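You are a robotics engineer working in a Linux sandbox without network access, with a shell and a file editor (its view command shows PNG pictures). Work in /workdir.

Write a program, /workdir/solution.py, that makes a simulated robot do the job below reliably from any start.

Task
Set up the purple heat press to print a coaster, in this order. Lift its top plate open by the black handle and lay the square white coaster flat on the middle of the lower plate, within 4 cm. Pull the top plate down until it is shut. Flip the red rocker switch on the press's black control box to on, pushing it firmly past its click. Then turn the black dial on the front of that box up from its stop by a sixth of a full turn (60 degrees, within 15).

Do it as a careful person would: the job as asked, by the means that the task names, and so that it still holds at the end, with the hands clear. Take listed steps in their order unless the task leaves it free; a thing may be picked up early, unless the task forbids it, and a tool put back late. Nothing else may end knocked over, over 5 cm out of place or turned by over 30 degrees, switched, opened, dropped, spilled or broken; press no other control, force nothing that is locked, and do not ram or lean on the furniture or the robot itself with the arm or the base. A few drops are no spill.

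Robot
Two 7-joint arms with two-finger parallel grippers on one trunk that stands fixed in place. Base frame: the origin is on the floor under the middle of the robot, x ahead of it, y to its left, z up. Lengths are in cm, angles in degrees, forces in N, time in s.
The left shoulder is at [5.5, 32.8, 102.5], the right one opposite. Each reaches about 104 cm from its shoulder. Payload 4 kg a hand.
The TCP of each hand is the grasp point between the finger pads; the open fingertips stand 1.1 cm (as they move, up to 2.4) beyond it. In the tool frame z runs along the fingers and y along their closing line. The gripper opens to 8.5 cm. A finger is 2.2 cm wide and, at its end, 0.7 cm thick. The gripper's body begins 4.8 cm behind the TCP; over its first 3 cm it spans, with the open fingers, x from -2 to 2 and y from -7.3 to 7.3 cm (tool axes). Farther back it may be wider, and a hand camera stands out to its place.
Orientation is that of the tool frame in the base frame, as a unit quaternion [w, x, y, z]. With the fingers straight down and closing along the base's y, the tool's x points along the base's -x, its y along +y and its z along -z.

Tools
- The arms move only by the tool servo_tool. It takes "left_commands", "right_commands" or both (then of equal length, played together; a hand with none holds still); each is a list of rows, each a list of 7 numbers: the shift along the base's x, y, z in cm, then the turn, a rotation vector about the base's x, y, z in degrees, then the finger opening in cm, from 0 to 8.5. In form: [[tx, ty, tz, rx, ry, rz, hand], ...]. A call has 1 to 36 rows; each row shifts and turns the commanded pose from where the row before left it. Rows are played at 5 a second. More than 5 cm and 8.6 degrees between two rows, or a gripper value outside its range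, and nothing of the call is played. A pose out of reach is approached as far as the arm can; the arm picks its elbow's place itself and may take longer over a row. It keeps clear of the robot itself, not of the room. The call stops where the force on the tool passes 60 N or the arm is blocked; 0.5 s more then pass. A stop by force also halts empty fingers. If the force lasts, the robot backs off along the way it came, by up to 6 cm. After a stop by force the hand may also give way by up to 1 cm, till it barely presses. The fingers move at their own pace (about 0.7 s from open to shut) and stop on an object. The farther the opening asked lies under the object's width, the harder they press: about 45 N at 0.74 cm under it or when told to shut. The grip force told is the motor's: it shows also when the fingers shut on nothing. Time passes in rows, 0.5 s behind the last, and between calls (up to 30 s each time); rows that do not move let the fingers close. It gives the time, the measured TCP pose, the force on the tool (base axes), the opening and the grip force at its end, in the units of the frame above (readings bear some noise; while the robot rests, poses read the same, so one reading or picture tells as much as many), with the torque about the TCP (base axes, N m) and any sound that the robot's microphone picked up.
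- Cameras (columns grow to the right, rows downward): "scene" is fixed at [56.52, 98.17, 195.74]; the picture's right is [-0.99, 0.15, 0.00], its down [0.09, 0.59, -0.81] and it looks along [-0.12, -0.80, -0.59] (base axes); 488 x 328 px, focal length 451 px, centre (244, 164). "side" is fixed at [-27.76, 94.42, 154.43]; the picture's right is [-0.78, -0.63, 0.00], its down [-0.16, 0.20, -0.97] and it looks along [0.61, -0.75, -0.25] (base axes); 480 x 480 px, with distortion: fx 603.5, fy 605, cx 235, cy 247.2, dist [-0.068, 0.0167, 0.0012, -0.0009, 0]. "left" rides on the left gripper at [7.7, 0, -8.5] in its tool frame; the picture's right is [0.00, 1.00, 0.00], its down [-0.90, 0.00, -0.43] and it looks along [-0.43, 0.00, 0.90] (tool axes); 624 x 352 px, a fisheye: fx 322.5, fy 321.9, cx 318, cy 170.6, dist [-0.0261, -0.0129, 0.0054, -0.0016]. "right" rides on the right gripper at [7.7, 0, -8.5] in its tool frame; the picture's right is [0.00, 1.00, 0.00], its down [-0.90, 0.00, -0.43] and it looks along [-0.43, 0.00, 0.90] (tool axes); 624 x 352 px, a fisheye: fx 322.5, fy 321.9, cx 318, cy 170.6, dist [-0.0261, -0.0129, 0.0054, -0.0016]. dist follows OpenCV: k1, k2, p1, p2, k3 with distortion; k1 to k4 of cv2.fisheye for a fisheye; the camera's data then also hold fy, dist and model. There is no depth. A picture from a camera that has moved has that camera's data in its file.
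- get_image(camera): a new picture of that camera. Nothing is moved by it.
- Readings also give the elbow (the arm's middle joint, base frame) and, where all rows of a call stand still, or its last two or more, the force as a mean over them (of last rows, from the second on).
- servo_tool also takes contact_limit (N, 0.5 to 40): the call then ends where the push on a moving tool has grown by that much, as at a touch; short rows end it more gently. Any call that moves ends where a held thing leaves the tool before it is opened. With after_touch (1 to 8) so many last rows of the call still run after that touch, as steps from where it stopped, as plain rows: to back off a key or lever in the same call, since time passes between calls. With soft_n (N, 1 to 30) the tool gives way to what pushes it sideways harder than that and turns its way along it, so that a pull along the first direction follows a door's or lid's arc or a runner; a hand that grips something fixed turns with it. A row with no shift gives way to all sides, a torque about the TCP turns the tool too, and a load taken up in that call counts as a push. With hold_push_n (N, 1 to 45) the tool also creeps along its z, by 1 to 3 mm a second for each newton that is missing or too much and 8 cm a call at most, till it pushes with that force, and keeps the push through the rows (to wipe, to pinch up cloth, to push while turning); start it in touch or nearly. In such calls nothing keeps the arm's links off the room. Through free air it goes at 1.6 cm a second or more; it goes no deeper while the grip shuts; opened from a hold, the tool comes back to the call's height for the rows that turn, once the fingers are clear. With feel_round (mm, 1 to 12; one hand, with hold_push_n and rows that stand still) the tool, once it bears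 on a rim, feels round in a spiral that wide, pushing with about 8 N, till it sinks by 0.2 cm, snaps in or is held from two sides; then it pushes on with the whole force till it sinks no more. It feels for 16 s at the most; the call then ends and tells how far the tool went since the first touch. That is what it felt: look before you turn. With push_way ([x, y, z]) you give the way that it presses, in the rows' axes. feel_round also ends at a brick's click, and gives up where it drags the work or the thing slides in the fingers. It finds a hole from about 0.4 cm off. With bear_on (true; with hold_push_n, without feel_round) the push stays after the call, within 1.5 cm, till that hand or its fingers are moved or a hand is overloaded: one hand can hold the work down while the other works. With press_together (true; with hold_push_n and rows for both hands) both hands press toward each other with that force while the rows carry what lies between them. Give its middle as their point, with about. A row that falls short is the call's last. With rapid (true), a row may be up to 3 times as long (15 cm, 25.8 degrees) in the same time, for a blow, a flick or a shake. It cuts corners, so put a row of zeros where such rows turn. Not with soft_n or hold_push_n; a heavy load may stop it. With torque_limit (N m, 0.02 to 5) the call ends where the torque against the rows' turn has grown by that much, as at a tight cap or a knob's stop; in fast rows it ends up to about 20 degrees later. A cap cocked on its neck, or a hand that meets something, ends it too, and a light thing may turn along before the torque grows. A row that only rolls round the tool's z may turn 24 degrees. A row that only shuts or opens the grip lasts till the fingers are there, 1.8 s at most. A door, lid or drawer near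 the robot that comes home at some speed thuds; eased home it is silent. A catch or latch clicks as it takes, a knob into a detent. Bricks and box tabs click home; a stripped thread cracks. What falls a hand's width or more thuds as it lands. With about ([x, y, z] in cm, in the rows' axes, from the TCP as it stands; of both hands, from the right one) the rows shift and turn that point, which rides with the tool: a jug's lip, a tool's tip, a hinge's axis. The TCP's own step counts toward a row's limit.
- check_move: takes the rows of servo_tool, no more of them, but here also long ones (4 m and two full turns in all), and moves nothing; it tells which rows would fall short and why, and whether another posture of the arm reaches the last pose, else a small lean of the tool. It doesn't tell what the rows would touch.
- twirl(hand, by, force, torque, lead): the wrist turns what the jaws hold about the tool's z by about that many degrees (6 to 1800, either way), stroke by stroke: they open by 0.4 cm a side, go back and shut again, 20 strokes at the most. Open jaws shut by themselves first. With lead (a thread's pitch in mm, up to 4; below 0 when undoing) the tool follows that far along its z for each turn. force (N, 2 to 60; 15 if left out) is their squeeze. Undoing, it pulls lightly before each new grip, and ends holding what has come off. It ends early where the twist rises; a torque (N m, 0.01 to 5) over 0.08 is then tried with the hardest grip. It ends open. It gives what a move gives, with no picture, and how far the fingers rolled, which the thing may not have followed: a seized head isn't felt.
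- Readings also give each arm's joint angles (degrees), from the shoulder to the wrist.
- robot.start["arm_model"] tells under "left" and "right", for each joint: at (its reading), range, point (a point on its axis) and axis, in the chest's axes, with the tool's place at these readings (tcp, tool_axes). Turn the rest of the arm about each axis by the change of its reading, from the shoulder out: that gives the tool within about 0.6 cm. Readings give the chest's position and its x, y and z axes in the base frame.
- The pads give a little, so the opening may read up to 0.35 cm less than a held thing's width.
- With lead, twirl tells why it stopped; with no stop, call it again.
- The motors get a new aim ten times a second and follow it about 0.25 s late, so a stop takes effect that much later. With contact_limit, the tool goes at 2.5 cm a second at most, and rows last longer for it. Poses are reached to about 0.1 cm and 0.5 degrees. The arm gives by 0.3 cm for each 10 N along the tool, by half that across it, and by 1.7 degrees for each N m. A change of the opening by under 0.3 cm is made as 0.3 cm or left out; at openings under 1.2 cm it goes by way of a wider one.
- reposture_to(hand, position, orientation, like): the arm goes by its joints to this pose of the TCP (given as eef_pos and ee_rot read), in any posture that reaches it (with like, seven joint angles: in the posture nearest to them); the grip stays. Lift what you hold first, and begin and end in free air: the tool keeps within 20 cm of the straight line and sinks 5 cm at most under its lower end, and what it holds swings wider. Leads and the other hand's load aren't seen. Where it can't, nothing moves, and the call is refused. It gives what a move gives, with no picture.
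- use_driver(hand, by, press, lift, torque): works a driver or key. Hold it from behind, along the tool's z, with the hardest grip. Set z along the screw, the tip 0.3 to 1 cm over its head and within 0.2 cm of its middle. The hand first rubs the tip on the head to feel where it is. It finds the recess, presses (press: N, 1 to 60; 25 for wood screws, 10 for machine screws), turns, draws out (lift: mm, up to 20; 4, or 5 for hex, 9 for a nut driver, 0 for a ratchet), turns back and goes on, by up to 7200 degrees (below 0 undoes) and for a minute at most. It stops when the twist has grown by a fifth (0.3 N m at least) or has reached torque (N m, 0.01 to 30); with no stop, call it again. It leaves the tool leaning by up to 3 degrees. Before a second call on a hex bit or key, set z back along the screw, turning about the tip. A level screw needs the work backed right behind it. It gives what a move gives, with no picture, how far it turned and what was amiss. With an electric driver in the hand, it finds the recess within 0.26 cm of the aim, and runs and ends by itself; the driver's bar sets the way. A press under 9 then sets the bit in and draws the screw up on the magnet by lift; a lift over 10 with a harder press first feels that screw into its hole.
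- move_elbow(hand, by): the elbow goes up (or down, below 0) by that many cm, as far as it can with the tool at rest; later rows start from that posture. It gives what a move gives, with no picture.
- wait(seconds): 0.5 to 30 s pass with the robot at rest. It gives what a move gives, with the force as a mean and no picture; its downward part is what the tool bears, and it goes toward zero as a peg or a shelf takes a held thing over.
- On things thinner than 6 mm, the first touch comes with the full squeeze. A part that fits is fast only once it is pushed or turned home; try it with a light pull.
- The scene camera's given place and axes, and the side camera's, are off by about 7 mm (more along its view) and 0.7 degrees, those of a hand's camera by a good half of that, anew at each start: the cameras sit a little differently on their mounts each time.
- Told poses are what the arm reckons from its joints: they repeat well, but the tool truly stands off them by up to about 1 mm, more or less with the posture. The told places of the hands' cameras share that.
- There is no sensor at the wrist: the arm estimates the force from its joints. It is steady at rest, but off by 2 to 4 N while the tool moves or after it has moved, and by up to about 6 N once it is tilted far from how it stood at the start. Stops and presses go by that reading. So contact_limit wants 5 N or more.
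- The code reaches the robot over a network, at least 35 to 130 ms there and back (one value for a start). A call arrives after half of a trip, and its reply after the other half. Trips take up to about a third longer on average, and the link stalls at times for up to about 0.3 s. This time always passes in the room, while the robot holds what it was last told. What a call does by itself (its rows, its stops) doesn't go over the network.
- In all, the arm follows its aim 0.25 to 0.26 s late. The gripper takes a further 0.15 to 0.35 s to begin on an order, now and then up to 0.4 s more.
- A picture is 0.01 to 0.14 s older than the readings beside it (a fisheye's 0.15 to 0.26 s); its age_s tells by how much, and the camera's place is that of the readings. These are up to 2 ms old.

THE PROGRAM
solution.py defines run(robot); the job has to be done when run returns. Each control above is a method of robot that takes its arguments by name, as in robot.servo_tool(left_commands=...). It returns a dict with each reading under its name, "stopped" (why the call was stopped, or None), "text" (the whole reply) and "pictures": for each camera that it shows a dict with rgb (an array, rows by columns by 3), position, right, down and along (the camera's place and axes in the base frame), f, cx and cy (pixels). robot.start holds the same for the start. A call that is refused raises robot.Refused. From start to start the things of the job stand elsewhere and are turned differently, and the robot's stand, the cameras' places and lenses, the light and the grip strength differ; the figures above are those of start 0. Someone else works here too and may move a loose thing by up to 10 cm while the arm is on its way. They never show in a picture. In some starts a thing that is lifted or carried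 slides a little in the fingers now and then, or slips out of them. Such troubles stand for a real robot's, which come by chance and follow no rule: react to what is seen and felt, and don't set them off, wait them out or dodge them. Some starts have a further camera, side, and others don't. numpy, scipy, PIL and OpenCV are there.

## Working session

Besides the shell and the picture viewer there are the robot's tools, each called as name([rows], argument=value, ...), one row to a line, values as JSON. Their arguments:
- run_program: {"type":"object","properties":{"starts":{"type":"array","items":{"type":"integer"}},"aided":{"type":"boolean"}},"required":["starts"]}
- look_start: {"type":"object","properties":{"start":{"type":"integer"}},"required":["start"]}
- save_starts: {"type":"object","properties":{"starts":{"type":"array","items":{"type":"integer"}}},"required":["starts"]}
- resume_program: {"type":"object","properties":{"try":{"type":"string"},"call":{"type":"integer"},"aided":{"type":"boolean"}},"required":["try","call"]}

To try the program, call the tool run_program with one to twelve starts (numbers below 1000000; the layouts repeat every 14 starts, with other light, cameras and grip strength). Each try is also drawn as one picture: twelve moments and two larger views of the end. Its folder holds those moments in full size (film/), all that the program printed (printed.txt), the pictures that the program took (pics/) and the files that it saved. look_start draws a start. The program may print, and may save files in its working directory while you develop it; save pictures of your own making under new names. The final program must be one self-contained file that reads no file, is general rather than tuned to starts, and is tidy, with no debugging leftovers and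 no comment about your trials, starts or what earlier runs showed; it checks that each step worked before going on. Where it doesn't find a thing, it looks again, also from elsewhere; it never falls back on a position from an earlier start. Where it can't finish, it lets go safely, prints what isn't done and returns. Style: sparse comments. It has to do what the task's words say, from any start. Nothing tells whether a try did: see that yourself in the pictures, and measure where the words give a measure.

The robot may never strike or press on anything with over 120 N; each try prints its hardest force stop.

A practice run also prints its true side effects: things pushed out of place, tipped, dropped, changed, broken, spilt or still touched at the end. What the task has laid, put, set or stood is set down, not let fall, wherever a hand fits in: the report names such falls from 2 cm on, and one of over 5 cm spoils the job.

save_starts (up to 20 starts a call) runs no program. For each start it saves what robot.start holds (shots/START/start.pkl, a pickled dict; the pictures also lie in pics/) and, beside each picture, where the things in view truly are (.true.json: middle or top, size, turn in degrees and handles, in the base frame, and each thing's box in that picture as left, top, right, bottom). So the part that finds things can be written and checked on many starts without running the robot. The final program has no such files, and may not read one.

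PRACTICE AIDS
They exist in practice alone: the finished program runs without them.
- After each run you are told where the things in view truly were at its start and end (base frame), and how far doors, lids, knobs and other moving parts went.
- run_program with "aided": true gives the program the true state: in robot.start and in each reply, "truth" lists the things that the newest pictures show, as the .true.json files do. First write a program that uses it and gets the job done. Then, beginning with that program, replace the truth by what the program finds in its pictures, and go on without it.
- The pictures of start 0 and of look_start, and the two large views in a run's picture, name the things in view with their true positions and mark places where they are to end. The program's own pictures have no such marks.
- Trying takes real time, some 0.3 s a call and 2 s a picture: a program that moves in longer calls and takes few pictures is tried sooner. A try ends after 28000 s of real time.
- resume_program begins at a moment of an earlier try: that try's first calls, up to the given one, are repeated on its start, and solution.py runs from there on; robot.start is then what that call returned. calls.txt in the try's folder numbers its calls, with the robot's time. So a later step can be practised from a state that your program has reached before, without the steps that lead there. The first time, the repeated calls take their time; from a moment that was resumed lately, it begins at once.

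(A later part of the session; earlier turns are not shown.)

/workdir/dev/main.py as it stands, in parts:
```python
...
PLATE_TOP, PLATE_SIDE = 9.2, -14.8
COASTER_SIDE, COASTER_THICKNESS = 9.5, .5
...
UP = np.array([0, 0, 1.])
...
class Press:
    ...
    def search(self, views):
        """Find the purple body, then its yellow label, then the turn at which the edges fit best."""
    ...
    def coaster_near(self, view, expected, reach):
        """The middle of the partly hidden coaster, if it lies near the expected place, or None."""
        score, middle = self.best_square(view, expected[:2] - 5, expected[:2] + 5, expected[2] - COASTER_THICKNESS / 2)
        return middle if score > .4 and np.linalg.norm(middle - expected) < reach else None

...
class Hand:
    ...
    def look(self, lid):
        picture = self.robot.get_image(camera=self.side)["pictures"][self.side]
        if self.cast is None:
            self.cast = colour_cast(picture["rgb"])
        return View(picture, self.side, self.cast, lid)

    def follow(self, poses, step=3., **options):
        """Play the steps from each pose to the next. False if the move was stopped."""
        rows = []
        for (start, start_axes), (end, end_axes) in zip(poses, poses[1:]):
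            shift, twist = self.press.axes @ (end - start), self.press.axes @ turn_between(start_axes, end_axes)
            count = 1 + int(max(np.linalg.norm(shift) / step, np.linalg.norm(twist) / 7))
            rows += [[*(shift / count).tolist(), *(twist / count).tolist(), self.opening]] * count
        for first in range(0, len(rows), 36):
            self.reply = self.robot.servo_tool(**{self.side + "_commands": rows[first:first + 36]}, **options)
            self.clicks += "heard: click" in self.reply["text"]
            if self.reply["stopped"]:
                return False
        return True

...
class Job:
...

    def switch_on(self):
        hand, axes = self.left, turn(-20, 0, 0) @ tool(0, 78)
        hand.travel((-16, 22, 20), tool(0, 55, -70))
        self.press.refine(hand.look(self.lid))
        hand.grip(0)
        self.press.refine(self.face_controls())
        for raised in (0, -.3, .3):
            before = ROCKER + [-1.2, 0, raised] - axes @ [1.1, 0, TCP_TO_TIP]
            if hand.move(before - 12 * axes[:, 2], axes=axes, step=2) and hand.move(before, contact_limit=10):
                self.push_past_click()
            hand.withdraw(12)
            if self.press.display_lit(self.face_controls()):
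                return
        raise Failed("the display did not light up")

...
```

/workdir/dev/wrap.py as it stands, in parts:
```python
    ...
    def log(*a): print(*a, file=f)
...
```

```bash
cd /workdir; for s in 34 33 32 31 23; do echo == $s; grep -E "set_dial l|push_past" runs/019_start$s/log.txt | cut -c1-150; done
```

```text
== 34
20 switch_on/push_past_click l ser t83 [-10.14  20.22   4.74] f [-2 -2  1] w 0.0 q [ -3  26  -9  97 -20  45   6] heard: click stopped in row 13 (left 
21 switch_on/push_past_click l ser t84 [-10.13  20.22   4.74] f [-5 -1  2] w 0.0 q [ -3  26  -9  97 -20  45   6]
22 switch_on/push_past_click l ser t85 [-10.12  20.22   4.75] f [-8  0  3] w 0.0 q [ -3  26  -9  97 -20  45   6]
23 switch_on/push_past_click l ser t86 [-10.11  20.22   4.76] f [-12   0   4] w 0.0 q [ -3  27  -9  96 -20  46   6]
24 switch_on/push_past_click l ser t87 [-11.34  20.26   4.76] f [-1 -1  2] w 0.0 q [ -3  25  -9 100 -21  44   7]
28 set_dial l ser t95 [-18.    28.01  17.02] f [ 0 -1  1] w 3.39 q [-16  -5  -4 128 -62  31  85]
29 set_dial l ser t98 [-10.88  27.92   8.57] f [0 0 2] w 3.39 q [-14  29  -2  88 -32  67  24]
30 set_dial l ser t101 [-10.45  25.91   5.1 ] f [ 1 -2  1] w 3.39 q [-12  31  -3  92 -33  61  25]
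31 set_dial l ser t102 [-10.43  26.     5.16] f [2 1 4] w 0.75 q [-12  31  -3  92 -34  60  26]
32 set_dial l ser t104 [-10.4   25.26   5.38] f [2 3 0] w 0.75 q [16 28  9 88 -4 58 -6] heard: click
33 set_dial l ser t105 [-10.43  25.16   5.37] f [ 0  1 -1] w 3.45 q [16 28 10 88 -4 59 -6]
34 set_dial l ser t107 [-11.73  25.16  17.34] f [1 0 0] w 3.45 q [16 22 10 75 -3 78 -7]
== 33
20 switch_on/push_past_click l ser t66 [-9.97 20.18  4.69] f [-3  0  1] w 0.0 q [ 33  24  13 100 -30  41  -4] heard: click
21 switch_on/push_past_click l ser t67 [-9.96 20.18  4.68] f [-6  1  2] w 0.0 q [ 33  24  13 100 -30  41  -4]
22 switch_on/push_past_click l ser t68 [-9.93 20.15  4.66] f [-10   2   2] w 0.0 q [ 32  24  13 100 -30  42  -4]
23 switch_on/push_past_click l ser t69 [-9.93 20.16  4.66] f [-13   2   3] w 0.0 q [ 32  25  13  99 -30  42  -4]
24 switch_on/push_past_click l ser t70 [-10.83  20.23   4.68] f [1 0 1] w 0.0 q [ 33  23  13 102 -29  40  -4]
28 set_dial l ser t76 [-18.    28.03  17.  ] f [2 1 2] w 3.4 q [ 30 -10  -1 131  20  12 -24]
29 set_dial l ser t80 [-10.81  27.98   8.53] f [1 0 0] w 3.4 q [ 37  25  44 102 -53  66  27]
30 set_dial l ser t82 [-10.53  25.88   5.17] f [ 1 -2  1] w 3.4 q [ 38  28  41 104 -57  62  29]
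31 set_dial l ser t84 [-10.53  26.08   5.33] f [-2  3  3] w 0.76 q [ 38  28  41 104 -56  62  29]
32 set_dial l ser t86 [-10.52  25.08   5.63] f [1 3 6] w 0.76 q [ 62  34  54  89 -28  65  -3] heard: click
33 set_dial l ser t88 [-10.52  25.08   5.63] f [2 1 1] w 3.43 q [ 62  34  54  89 -28  65  -3]
34 set_dial l ser t89 [-11.89  24.97  17.33] f [ 1 -1  1] w 3.43 q [ 64  28  58  76 -22  82  -9]
== 32
20 switch_on/push_past_click l ser t84 [-10.03  20.11   4.74] f [-3  1  0] w 0.0 q [ -6  23 -24 105 -11  38  -8] heard: click stopped in row 14 (left 
21 switch_on/push_past_click l ser t85 [-10.02  20.11   4.76] f [-7  2  1] w 0.0 q [ -6  23 -23 105 -11  38  -8]
22 switch_on/push_past_click l ser t86 [-10.    20.12   4.76] f [-10   2   2] w 0.0 q [ -6  23 -24 104 -11  38  -8]
23 switch_on/push_past_click l ser t87 [-10.    20.11   4.76] f [-13   3   3] w 0.0 q [ -6  23 -23 104 -11  39  -8]
24 switch_on/push_past_click l ser t88 [-9.98 20.11  4.73] f [-16   4   4] w 0.0 q [ -6  24 -23 104 -11  39  -8]
25 switch_on/push_past_click l ser t89 [-11.2   20.15   4.76] f [ 1  0 -2] w 0.0 q [ -7  22 -24 107 -12  37  -8]
29 set_dial l ser t97 [-17.94  28.03  16.98] f [-2 -1 -1] w 3.38 q [  1 -14   0 134 -52  23  67]
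30 set_dial l ser t101 [-10.99  27.9    8.57] f [-1 -1  0] w 3.38 q [ -7  21   0 101 -35  60  24]
31 set_dial l ser t103 [-10.34  25.94   5.1 ] f [-2 -1  1] w 3.38 q [ -6  25  -2 103 -37  54  25]
32 set_dial l ser t104 [-10.35  25.96   5.15] f [-3  1  3] w 0.76 q [ -6  25  -2 103 -37  54  25]
33 set_dial l ser t106 [-10.34  25.26   5.36] f [0 3 0] w 0.76 q [ 24  23  10  96  -3  56 -13] heard: click
34 set_dial l ser t108 [-10.37  25.13   5.29] f [-1 -1 -1] w 3.46 q [ 24  23  10  96  -3  56 -14]
35 set_dial l ser t109 [-11.66  25.16  17.22] f [-1  1 -2] w 3.46 q [ 25  16  10  83  -1  75 -15]
== 31
20 switch_on/push_past_click l ser t84 [-9.98 20.23  4.69] f [-1  0  1] w 0.0 q [ 10  32   3  86 -26  50   5] heard: click stopped in row 14 (left han
21 switch_on/push_past_click l ser t85 [-9.99 20.22  4.69] f [-4  2  1] w 0.0 q [ 11  32   4  86 -26  49   5]
22 switch_on/push_past_click l ser t86 [-9.98 20.22  4.7 ] f [-8  3  2] w 0.0 q [ 11  32   4  86 -26  50   5]
23 switch_on/push_past_click l ser t87 [-9.97 20.22  4.71] f [-13   4   3] w 0.0 q [ 11  32   4  86 -26  50   5]
24 switch_on/push_past_click l ser t88 [-11.2   20.19   4.76] f [1 2 0] w 0.0 q [ 11  30   3  89 -26  48   5]
28 set_dial l ser t96 [-18.02  27.99  17.03] f [3 2 0] w 3.4 q [ -3   1  -3 122 -56  22  71]
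29 set_dial l ser t100 [-10.85  27.95   8.49] f [-1  1  1] w 3.4 q [ -1  33   8  80 -38  69  22]
30 set_dial l ser t102 [-10.48  25.96   5.07] f [1 2 2] w 3.4 q [  0  36   7  83 -39  64  22]
31 set_dial l ser t103 [-10.46  25.98   5.19] f [0 3 2] w 0.75 q [  0  36   7  83 -39  64  22]
32 set_dial l ser t105 [-10.45  25.11   5.44] f [1 1 4] w 0.75 q [ 26  36  21  75 -12  65  -5] heard: click
33 set_dial l ser t106 [-10.45  25.23   5.33] f [1 0 0] w 3.4 q [ 25  36  21  76 -12  65  -5]
34 set_dial l ser t108 [-11.69  25.11  17.22] f [-1  1 -1] w 3.4 q [ 26  31  23  62 -10  83  -6]
== 23
20 switch_on/push_past_click l ser t82 [-10.03  20.22   4.68] f [ 0 -1  1] w 0.0 q [  8  28 -10  93 -15  42  -9] heard: click stopped in row 14 (left 
21 switch_on/push_past_click l ser t83 [-10.03  20.21   4.7 ] f [-3  1  0] w 0.0 q [  8  28 -11  94 -15  42  -9]
22 switch_on/push_past_click l ser t84 [-10.02  20.21   4.7 ] f [-7  1  2] w 0.0 q [  8  29 -11  93 -15  43  -8]
23 switch_on/push_past_click l ser t85 [-10.01  20.21   4.71] f [-11   2   3] w 0.0 q [  8  29 -11  93 -15  43  -8]
24 switch_on/push_past_click l ser t86 [-10.    20.22   4.71] f [-14   4   4] w 0.0 q [  8  29 -11  92 -15  44  -8]
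25 switch_on/push_past_click l ser t88 [-11.25  20.16   4.71] f [ 1 -1  1] w 0.0 q [  8  27 -11  96 -16  41  -9]
29 set_dial l ser t94 [-18.01  27.98  16.99] f [ 0 -1  2] w 3.4 q [ 16  -6   2 128 -41  13  48]
30 set_dial l ser t98 [-10.87  27.92   8.57] f [ 1 -1  2] w 3.4 q [  4  27   6  91 -38  62  18]
31 set_dial l ser t100 [-10.46  25.97   5.1 ] f [2 0 2] w 3.4 q [  5  30   5  94 -40  56  20]
32 set_dial l ser t101 [-10.45  26.04   5.27] f [1 2 4] w 0.76 q [  5  29   5  94 -40  56  20]
33 set_dial l ser t103 [-10.43  25.17   5.52] f [0 1 4] w 0.76 q [ 32  31  19  83  -9  61 -13] heard: click
34 set_dial l ser t104 [-10.44  25.14   5.34] f [1 0 0] w 3.44 q [ 32  31  19  83  -9  61 -13]
35 set_dial l ser t106 [-11.79  25.16  17.25] f [0 0 1] w 3.44 q [ 33  25  19  70  -6  80 -15]
```

```bash
cd /workdir; python3 - <<'E'
import re,glob,numpy as np
for d in sorted(glob.glob('runs/015_*')+glob.glob('runs/017_*')):
    L=open(d+'/log.txt').read().split('\n')
    idx=[i for i,l in enumerate(L) if 'carry/pinch' in l]
    if not idx: continue
    i=idx[0]; pre=L[i-2].split()[1:]; 
    j=[k for k,l in enumerate(L) if 'place_coaster/carry' in l][-1]
    post=[l for l in L[j:j+5] if 'best_square' in l][-1]
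    heard=[l.split()[0]+':'+l.split('heard:')[1][:12] for l in L if 'heard' in l and 'click' not in l]
    ws=[re.search(r' w ([\d.]+)',l).group(1) for l in L if 'place_coaster/carry' in l][:2]
    nsl=sum('slide r rep' in l for l in L)
    print(d[5:],' '.join(pre),'->',' '.join(post.split()[1:]),ws,'slides',nsl,heard)
E
```

```text
017_start32 0.93 [-21.2 -26.2 0.25] -> 1.00 [ -3.6 -13.4 9.45] ['0.47', '0.5'] slides 2 []
017_start33 0.97 [-21.4 -26.2 0.25] -> 1.00 [ -3.8 -13. 9.45] ['0.49', '0.49'] slides 2 []
017_start34 0.99 [-21. -26.2 0.25] -> 1.00 [ -4. -13. 9.45] ['0.48', '0.48'] slides 2 []
017_start35 1.00 [-21.4 -26.2 0.25] -> 1.00 [ -3.8 -12.8 9.45] ['0.48', '0.48'] slides 3 []
017_start36 0.85 [-21.2 -26.4 0.25] -> 0.99 [ -3.8 -13.2 9.45] ['0.49', '0.49'] slides 2 []
017_start37 0.86 [-20.8 -26.4 0.25] -> 0.99 [ -4. -13.2 9.45] ['0.47', '0.47'] slides 2 []
017_start38 0.96 [-21.4 -26.6 0.25] -> 1.00 [ -4. -13.2 9.45] ['0.48', '0.52'] slides 2 []
017_start39 0.97 [-21.6 -26.4 0.25] -> 0.99 [ -3.6 -13.4 9.45] ['0.49', '0.49'] slides 2 []
017_start40 0.93 [-21.4 -26.2 0.25] -> 1.00 [ -3.8 -13.2 9.45] ['0.48', '0.48'] slides 2 []
017_start41 0.93 [-21.4 -26.4 0.25] -> 1.00 [ -3.6 -13.2 9.45] ['0.47', '0.47'] slides 3 []
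017_start42 0.92 [-21.4 -26.4 0.25] -> 0.99 [ -4. -13.2 9.45] ['0.47', '0.47'] slides 2 []
017_start43 0.98 [-21.4 -26.2 0.25] -> 1.00 [ -3.8 -13. 9.45] ['0.48', '0.48'] slides 2 []
```

```bash
cd /workdir; for s in 35 41; do echo == $s; sed -n '/find_coaster/,/carry\/pinch/p' runs/017_start$s/log.txt | head -42 | cut -c1-110; done
```

```text
== 35
27 place_coaster/find_coaster PIC right
      best_square 0.80 [-22.    -7.4    0.25]
      best_square 0.08 [-9.8  15.8   9.45]
28 slide_to_edge/slide r rep t94 [-25.08 -12.06  17.05] f [ 1  2 -1] w 3.0 q [ 12 -16   1 122 -24  57  60]
29 slide_to_edge/slide PIC right
      best_square 1.00 [-22.    -7.4    0.25]
30 slide_to_edge/slide r ser t96 [-22.04  -6.92   7.11] f [0 1 0] w 3.0 q [ 17  -1  -4 131 -34  32  65]
31 slide_to_edge/slide r ser t100 [-22.04  -7.2    2.77] f [0 2 0] w 3.0 q [ 16   5  -5 136 -48  23  81] stopp
32 slide_to_edge/slide PIC right
      best_square 0.26 [-19.77  -2.79   0.25]
33 slide_to_edge/slide r ser t102 [-24.48 -11.19  13.95] f [ 1  4 -2] w 3.0 q [ 12 -13   0 126 -27  50  62]
34 place_coaster/find_coaster PIC right
      best_square 0.85 [-20.8    1.4    0.25]
      best_square 0.02 [-14.    -7.     9.45]
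35 slide_to_edge/slide r rep t105 [-23.88  -3.17  17.12] f [-1  1 -2] w 3.0 q [ 30  -9  -2 117 -17  48  37]
36 slide_to_edge/slide PIC right
      best_square 1.00 [-20.8    1.4    0.25]
37 slide_to_edge/slide r ser t107 [-20.93   1.76   7.05] f [-1  0 -2] w 3.0 q [ 32   6  -5 124 -24  26  42]
38 slide_to_edge/slide r ser t111 [-20.84   1.82   3.25] f [-1  2 -1] w 3.0 q [ 29  11  -9 128 -31  18  50] st
39 slide_to_edge/slide PIC right
      best_square 0.58 [-20.77   1.43   0.25]
40 slide_to_edge/slide r ser t113 [-21.29   1.78   3.24] f [1 3 7] w 3.0 q [ 29  10 -10 129 -32  17  51]
41 slide_to_edge/slide PIC right
      best_square 0.59 [-21.22   1.39   0.25]
42 slide_to_edge/slide r ser t116 [-21.43 -10.61   3.24] f [-1  7  7] w 3.04 q [  1   4 -11 137 -48  28  89]
43 slide_to_edge/slide PIC right
      best_square 0.59 [-21.17 -11.     0.25]
44 slide_to_edge/slide r ser t120 [-21.6  -23.11   3.24] f [1 3 6] w 3.04 q [-17   4   3 136 -44  44 114]
45 slide_to_edge/slide PIC right
      best_square 0.57 [-21.34 -23.3    0.25]
46 slide_to_edge/slide r ser t122 [-21.51 -26.25   3.25] f [0 4 8] w 3.04 q [-21   6   6 134 -42  47 118]
47 slide_to_edge/slide r ser t123 [-24.04 -30.26  14.12] f [ 1  3 -2] w 3.0 q [-25  -6  11 120 -28  71 107]
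48 place_coaster/find_coaster PIC right
      best_square 1.00 [-21.4  -26.2    0.25]
      best_square 0.00 [-14.   -16.     9.45]
49 carry/pinch r rep t128 [-26.68 -37.52   8.22] f [-1  5 -3] w 3.0 q [-74  51   0 117 -42  99  82]
60 place_coaster/find_coaster PIC right
      best_square 0.50 [-2.2  -9.2   0.25]
      best_square 1.00 [ -3.8  -12.8    9.45]
61 place_coaster/slide r rep t154 [-11.39 -21.18  21.02] f [ 0  1 -2] w 3.0 q [-31   1  -5 115 -55  67 106]
62 place_coaster/slide PIC right
      best_square 1.00 [ -3.8  -13.     9.45]
== 41
27 place_coaster/find_coaster PIC right
      best_square 0.99 [-20.2   -2.6    0.25]
      best_square 0.05 [-9.8  15.8   9.45]
28 slide_to_edge/slide r rep t94 [-23.29  -7.17  17.06] f [ 1  0 -1] w 3.04 q [  7  -5   0 114 -27  57  66]
29 slide_to_edge/slide PIC right
      best_square 0.99 [-20.2   -2.6    0.25]
30 slide_to_edge/slide r ser t96 [-20.26  -2.25   7.1 ] f [ 1  0 -1] w 3.04 q [ 11   8  -5 122 -34  35  70]
31 slide_to_edge/slide r ser t100 [-20.19  -2.35   2.81] f [ 1 -1 -1] w 3.04 q [  9  13  -8 126 -42  27  80] s
32 slide_to_edge/slide PIC right
      best_square 0.17 [-24.92  -3.74   0.25]
33 slide_to_edge/slide r ser t102 [-22.62  -6.3   13.99] f [ 0  0 -1] w 3.04 q [  7  -2  -2 118 -29  50  68]
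34 place_coaster/find_coaster PIC right
      best_square 0.80 [-21.2  -10.4    0.25]
      best_square 0.06 [-14.    -9.2    9.45]
35 slide_to_edge/slide r rep t105 [-24.29 -15.07  17.1 ] f [ 2  0 -1] w 3.04 q [-10  -7   1 115 -30  65  83]
36 slide_to_edge/slide PIC right
      best_square 0.99 [-21.2  -10.4    0.25]
37 slide_to_edge/slide r ser t106 [-21.27 -10.     7.05] f [ 0  0 -1] w 3.04 q [ -4   5  -5 125 -37  42  86]
38 slide_to_edge/slide r ser t110 [-21.27  -9.96   3.3 ] f [ 0 -1  1] w 3.04 q [ -5  10  -6 129 -44  34  94] s
39 slide_to_edge/slide PIC right
      best_square 0.55 [-21.2  -10.35   0.25]
40 slide_to_edge/slide r ser t112 [-21.25  -9.97   3.29] f [0 0 9] w 3.04 q [ -5  10  -6 129 -44  34  95]
41 slide_to_edge/slide PIC right
      best_square 0.55 [-21.18 -10.36   0.25]
42 slide_to_edge/slide r ser t115 [-21.4  -22.8    3.27] f [1 4 9] w 3.04 q [-23  12   2 125 -40  48 115]
43 slide_to_edge/slide PIC right
      best_square 0.53 [-21.33 -23.19   0.25]
44 slide_to_edge/slide r ser t117 [-21.3  -26.     3.28] f [0 3 9] w 3.04 q [-27  14   4 123 -39  51 118]
45 slide_to_edge/slide r ser t119 [-23.77 -30.15  14.15] f [ 1  0 -2] w 3.04 q [-30   5   8 110 -29  73 110]
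46 place_coaster/find_coaster PIC right
      best_square 0.93 [-21.4  -26.4    0.25]
      best_square 0.00 [-14.   -16.     9.45]
47 carry/pinch r rep t124 [-26.56 -37.4    8.19] f [ 2  0 -2] w 3.04 q [-69  54  -1 104 -48 104  74]
58 place_coaster/find_coaster PIC right
      best_square 0.50 [-3.   -8.8   0.25]
      best_square 1.00 [ -3.6  -13.2    9.45]
59 place_coaster/slide r rep t149 [-11.25 -21.53  21.04] f [ 1  0 -2] w 3.01 q [-30  10   0 104 -54  71 107]
60 place_coaster/slide PIC right
      best_square 1.00 [ -3.6  -13.2    9.45]
61 place_coaster/slide r ser t151 [ -4.21 -13.67  16.04] f [ 1  0 -2] w 3.01 q [-19  18  -6 104 -59  54 105]
62 place_coaster/slide r ser t155 [ -4.17 -13.67  12.3 ] f [0 0 0] w 3.01 q [-20  22  -7 108 -63  50 112] stop
63 place_coaster/slide PIC right
```

```bash
cd /workdir/dev; python3 - <<'E'
s=open('main.py').read()
old='''self.clicks += "heard: click" in self.reply["text"]'''
new='''self.clicks += "click" in self.reply["text"].partition("heard:")[2]'''
assert old in s; s=s.replace(old,new)
old='''    def switch_on(self):
'''
new='''    def switch_on(self):
        # The fingers come down steeply so that the gripper's body stays above what stands in front of the box.
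'''
assert old in s; s=s.replace(old,new)
open('main.py','w').write(s)
E
grep -h -o "heard:.*" ../runs/017_start3*/log.txt | cut -c1-40 | sort | uniq -c; python3 -m pyflakes main.py 2>&1 | head; awk 'length>120' main.py; cp main.py ../solution.py
```

```text
     16 heard: click
      7 heard: click stopped in row 14 (left han
python3.13: No module named pyflakes
                middle = self.press.coaster_near(hand.look(self.lid), (hand.position - above) * [1, 1, 0] + middle * UP, 1.3)
        return self.press.coaster_near(self.left.look(self.lid), UP * (PLATE_TOP + COASTER_THICKNESS / 2), 3) is not None
```

```bash
cd /workdir/dev; python3 - <<'E'
s=open('main.py').read()
old='''                middle = self.press.coaster_near(hand.look(self.lid), (hand.position - above) * [1, 1, 0] + middle * UP, 1.3)
'''
new='''                under_fingers = np.r_[(hand.position - above)[:2], middle[2]]
                middle = self.press.coaster_near(hand.look(self.lid), under_fingers, 1.3)
'''
assert old in s; s=s.replace(old,new)
old='''        return self.press.coaster_near(self.left.look(self.lid), UP * (PLATE_TOP + COASTER_THICKNESS / 2), 3) is not None
'''
new='''        goal = UP * (PLATE_TOP + COASTER_THICKNESS / 2)
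        return self.press.coaster_near(self.left.look(self.lid), goal, 3) is not None
'''
assert old in s; s=s.replace(old,new)
open('main.py','w').write(s)
E
python3 -c "import main"; cp main.py ../solution.py; md5sum ../solution.py
```

```text
ddb375762bd56a1d73a5c5f06a39fddf  ../solution.py
```

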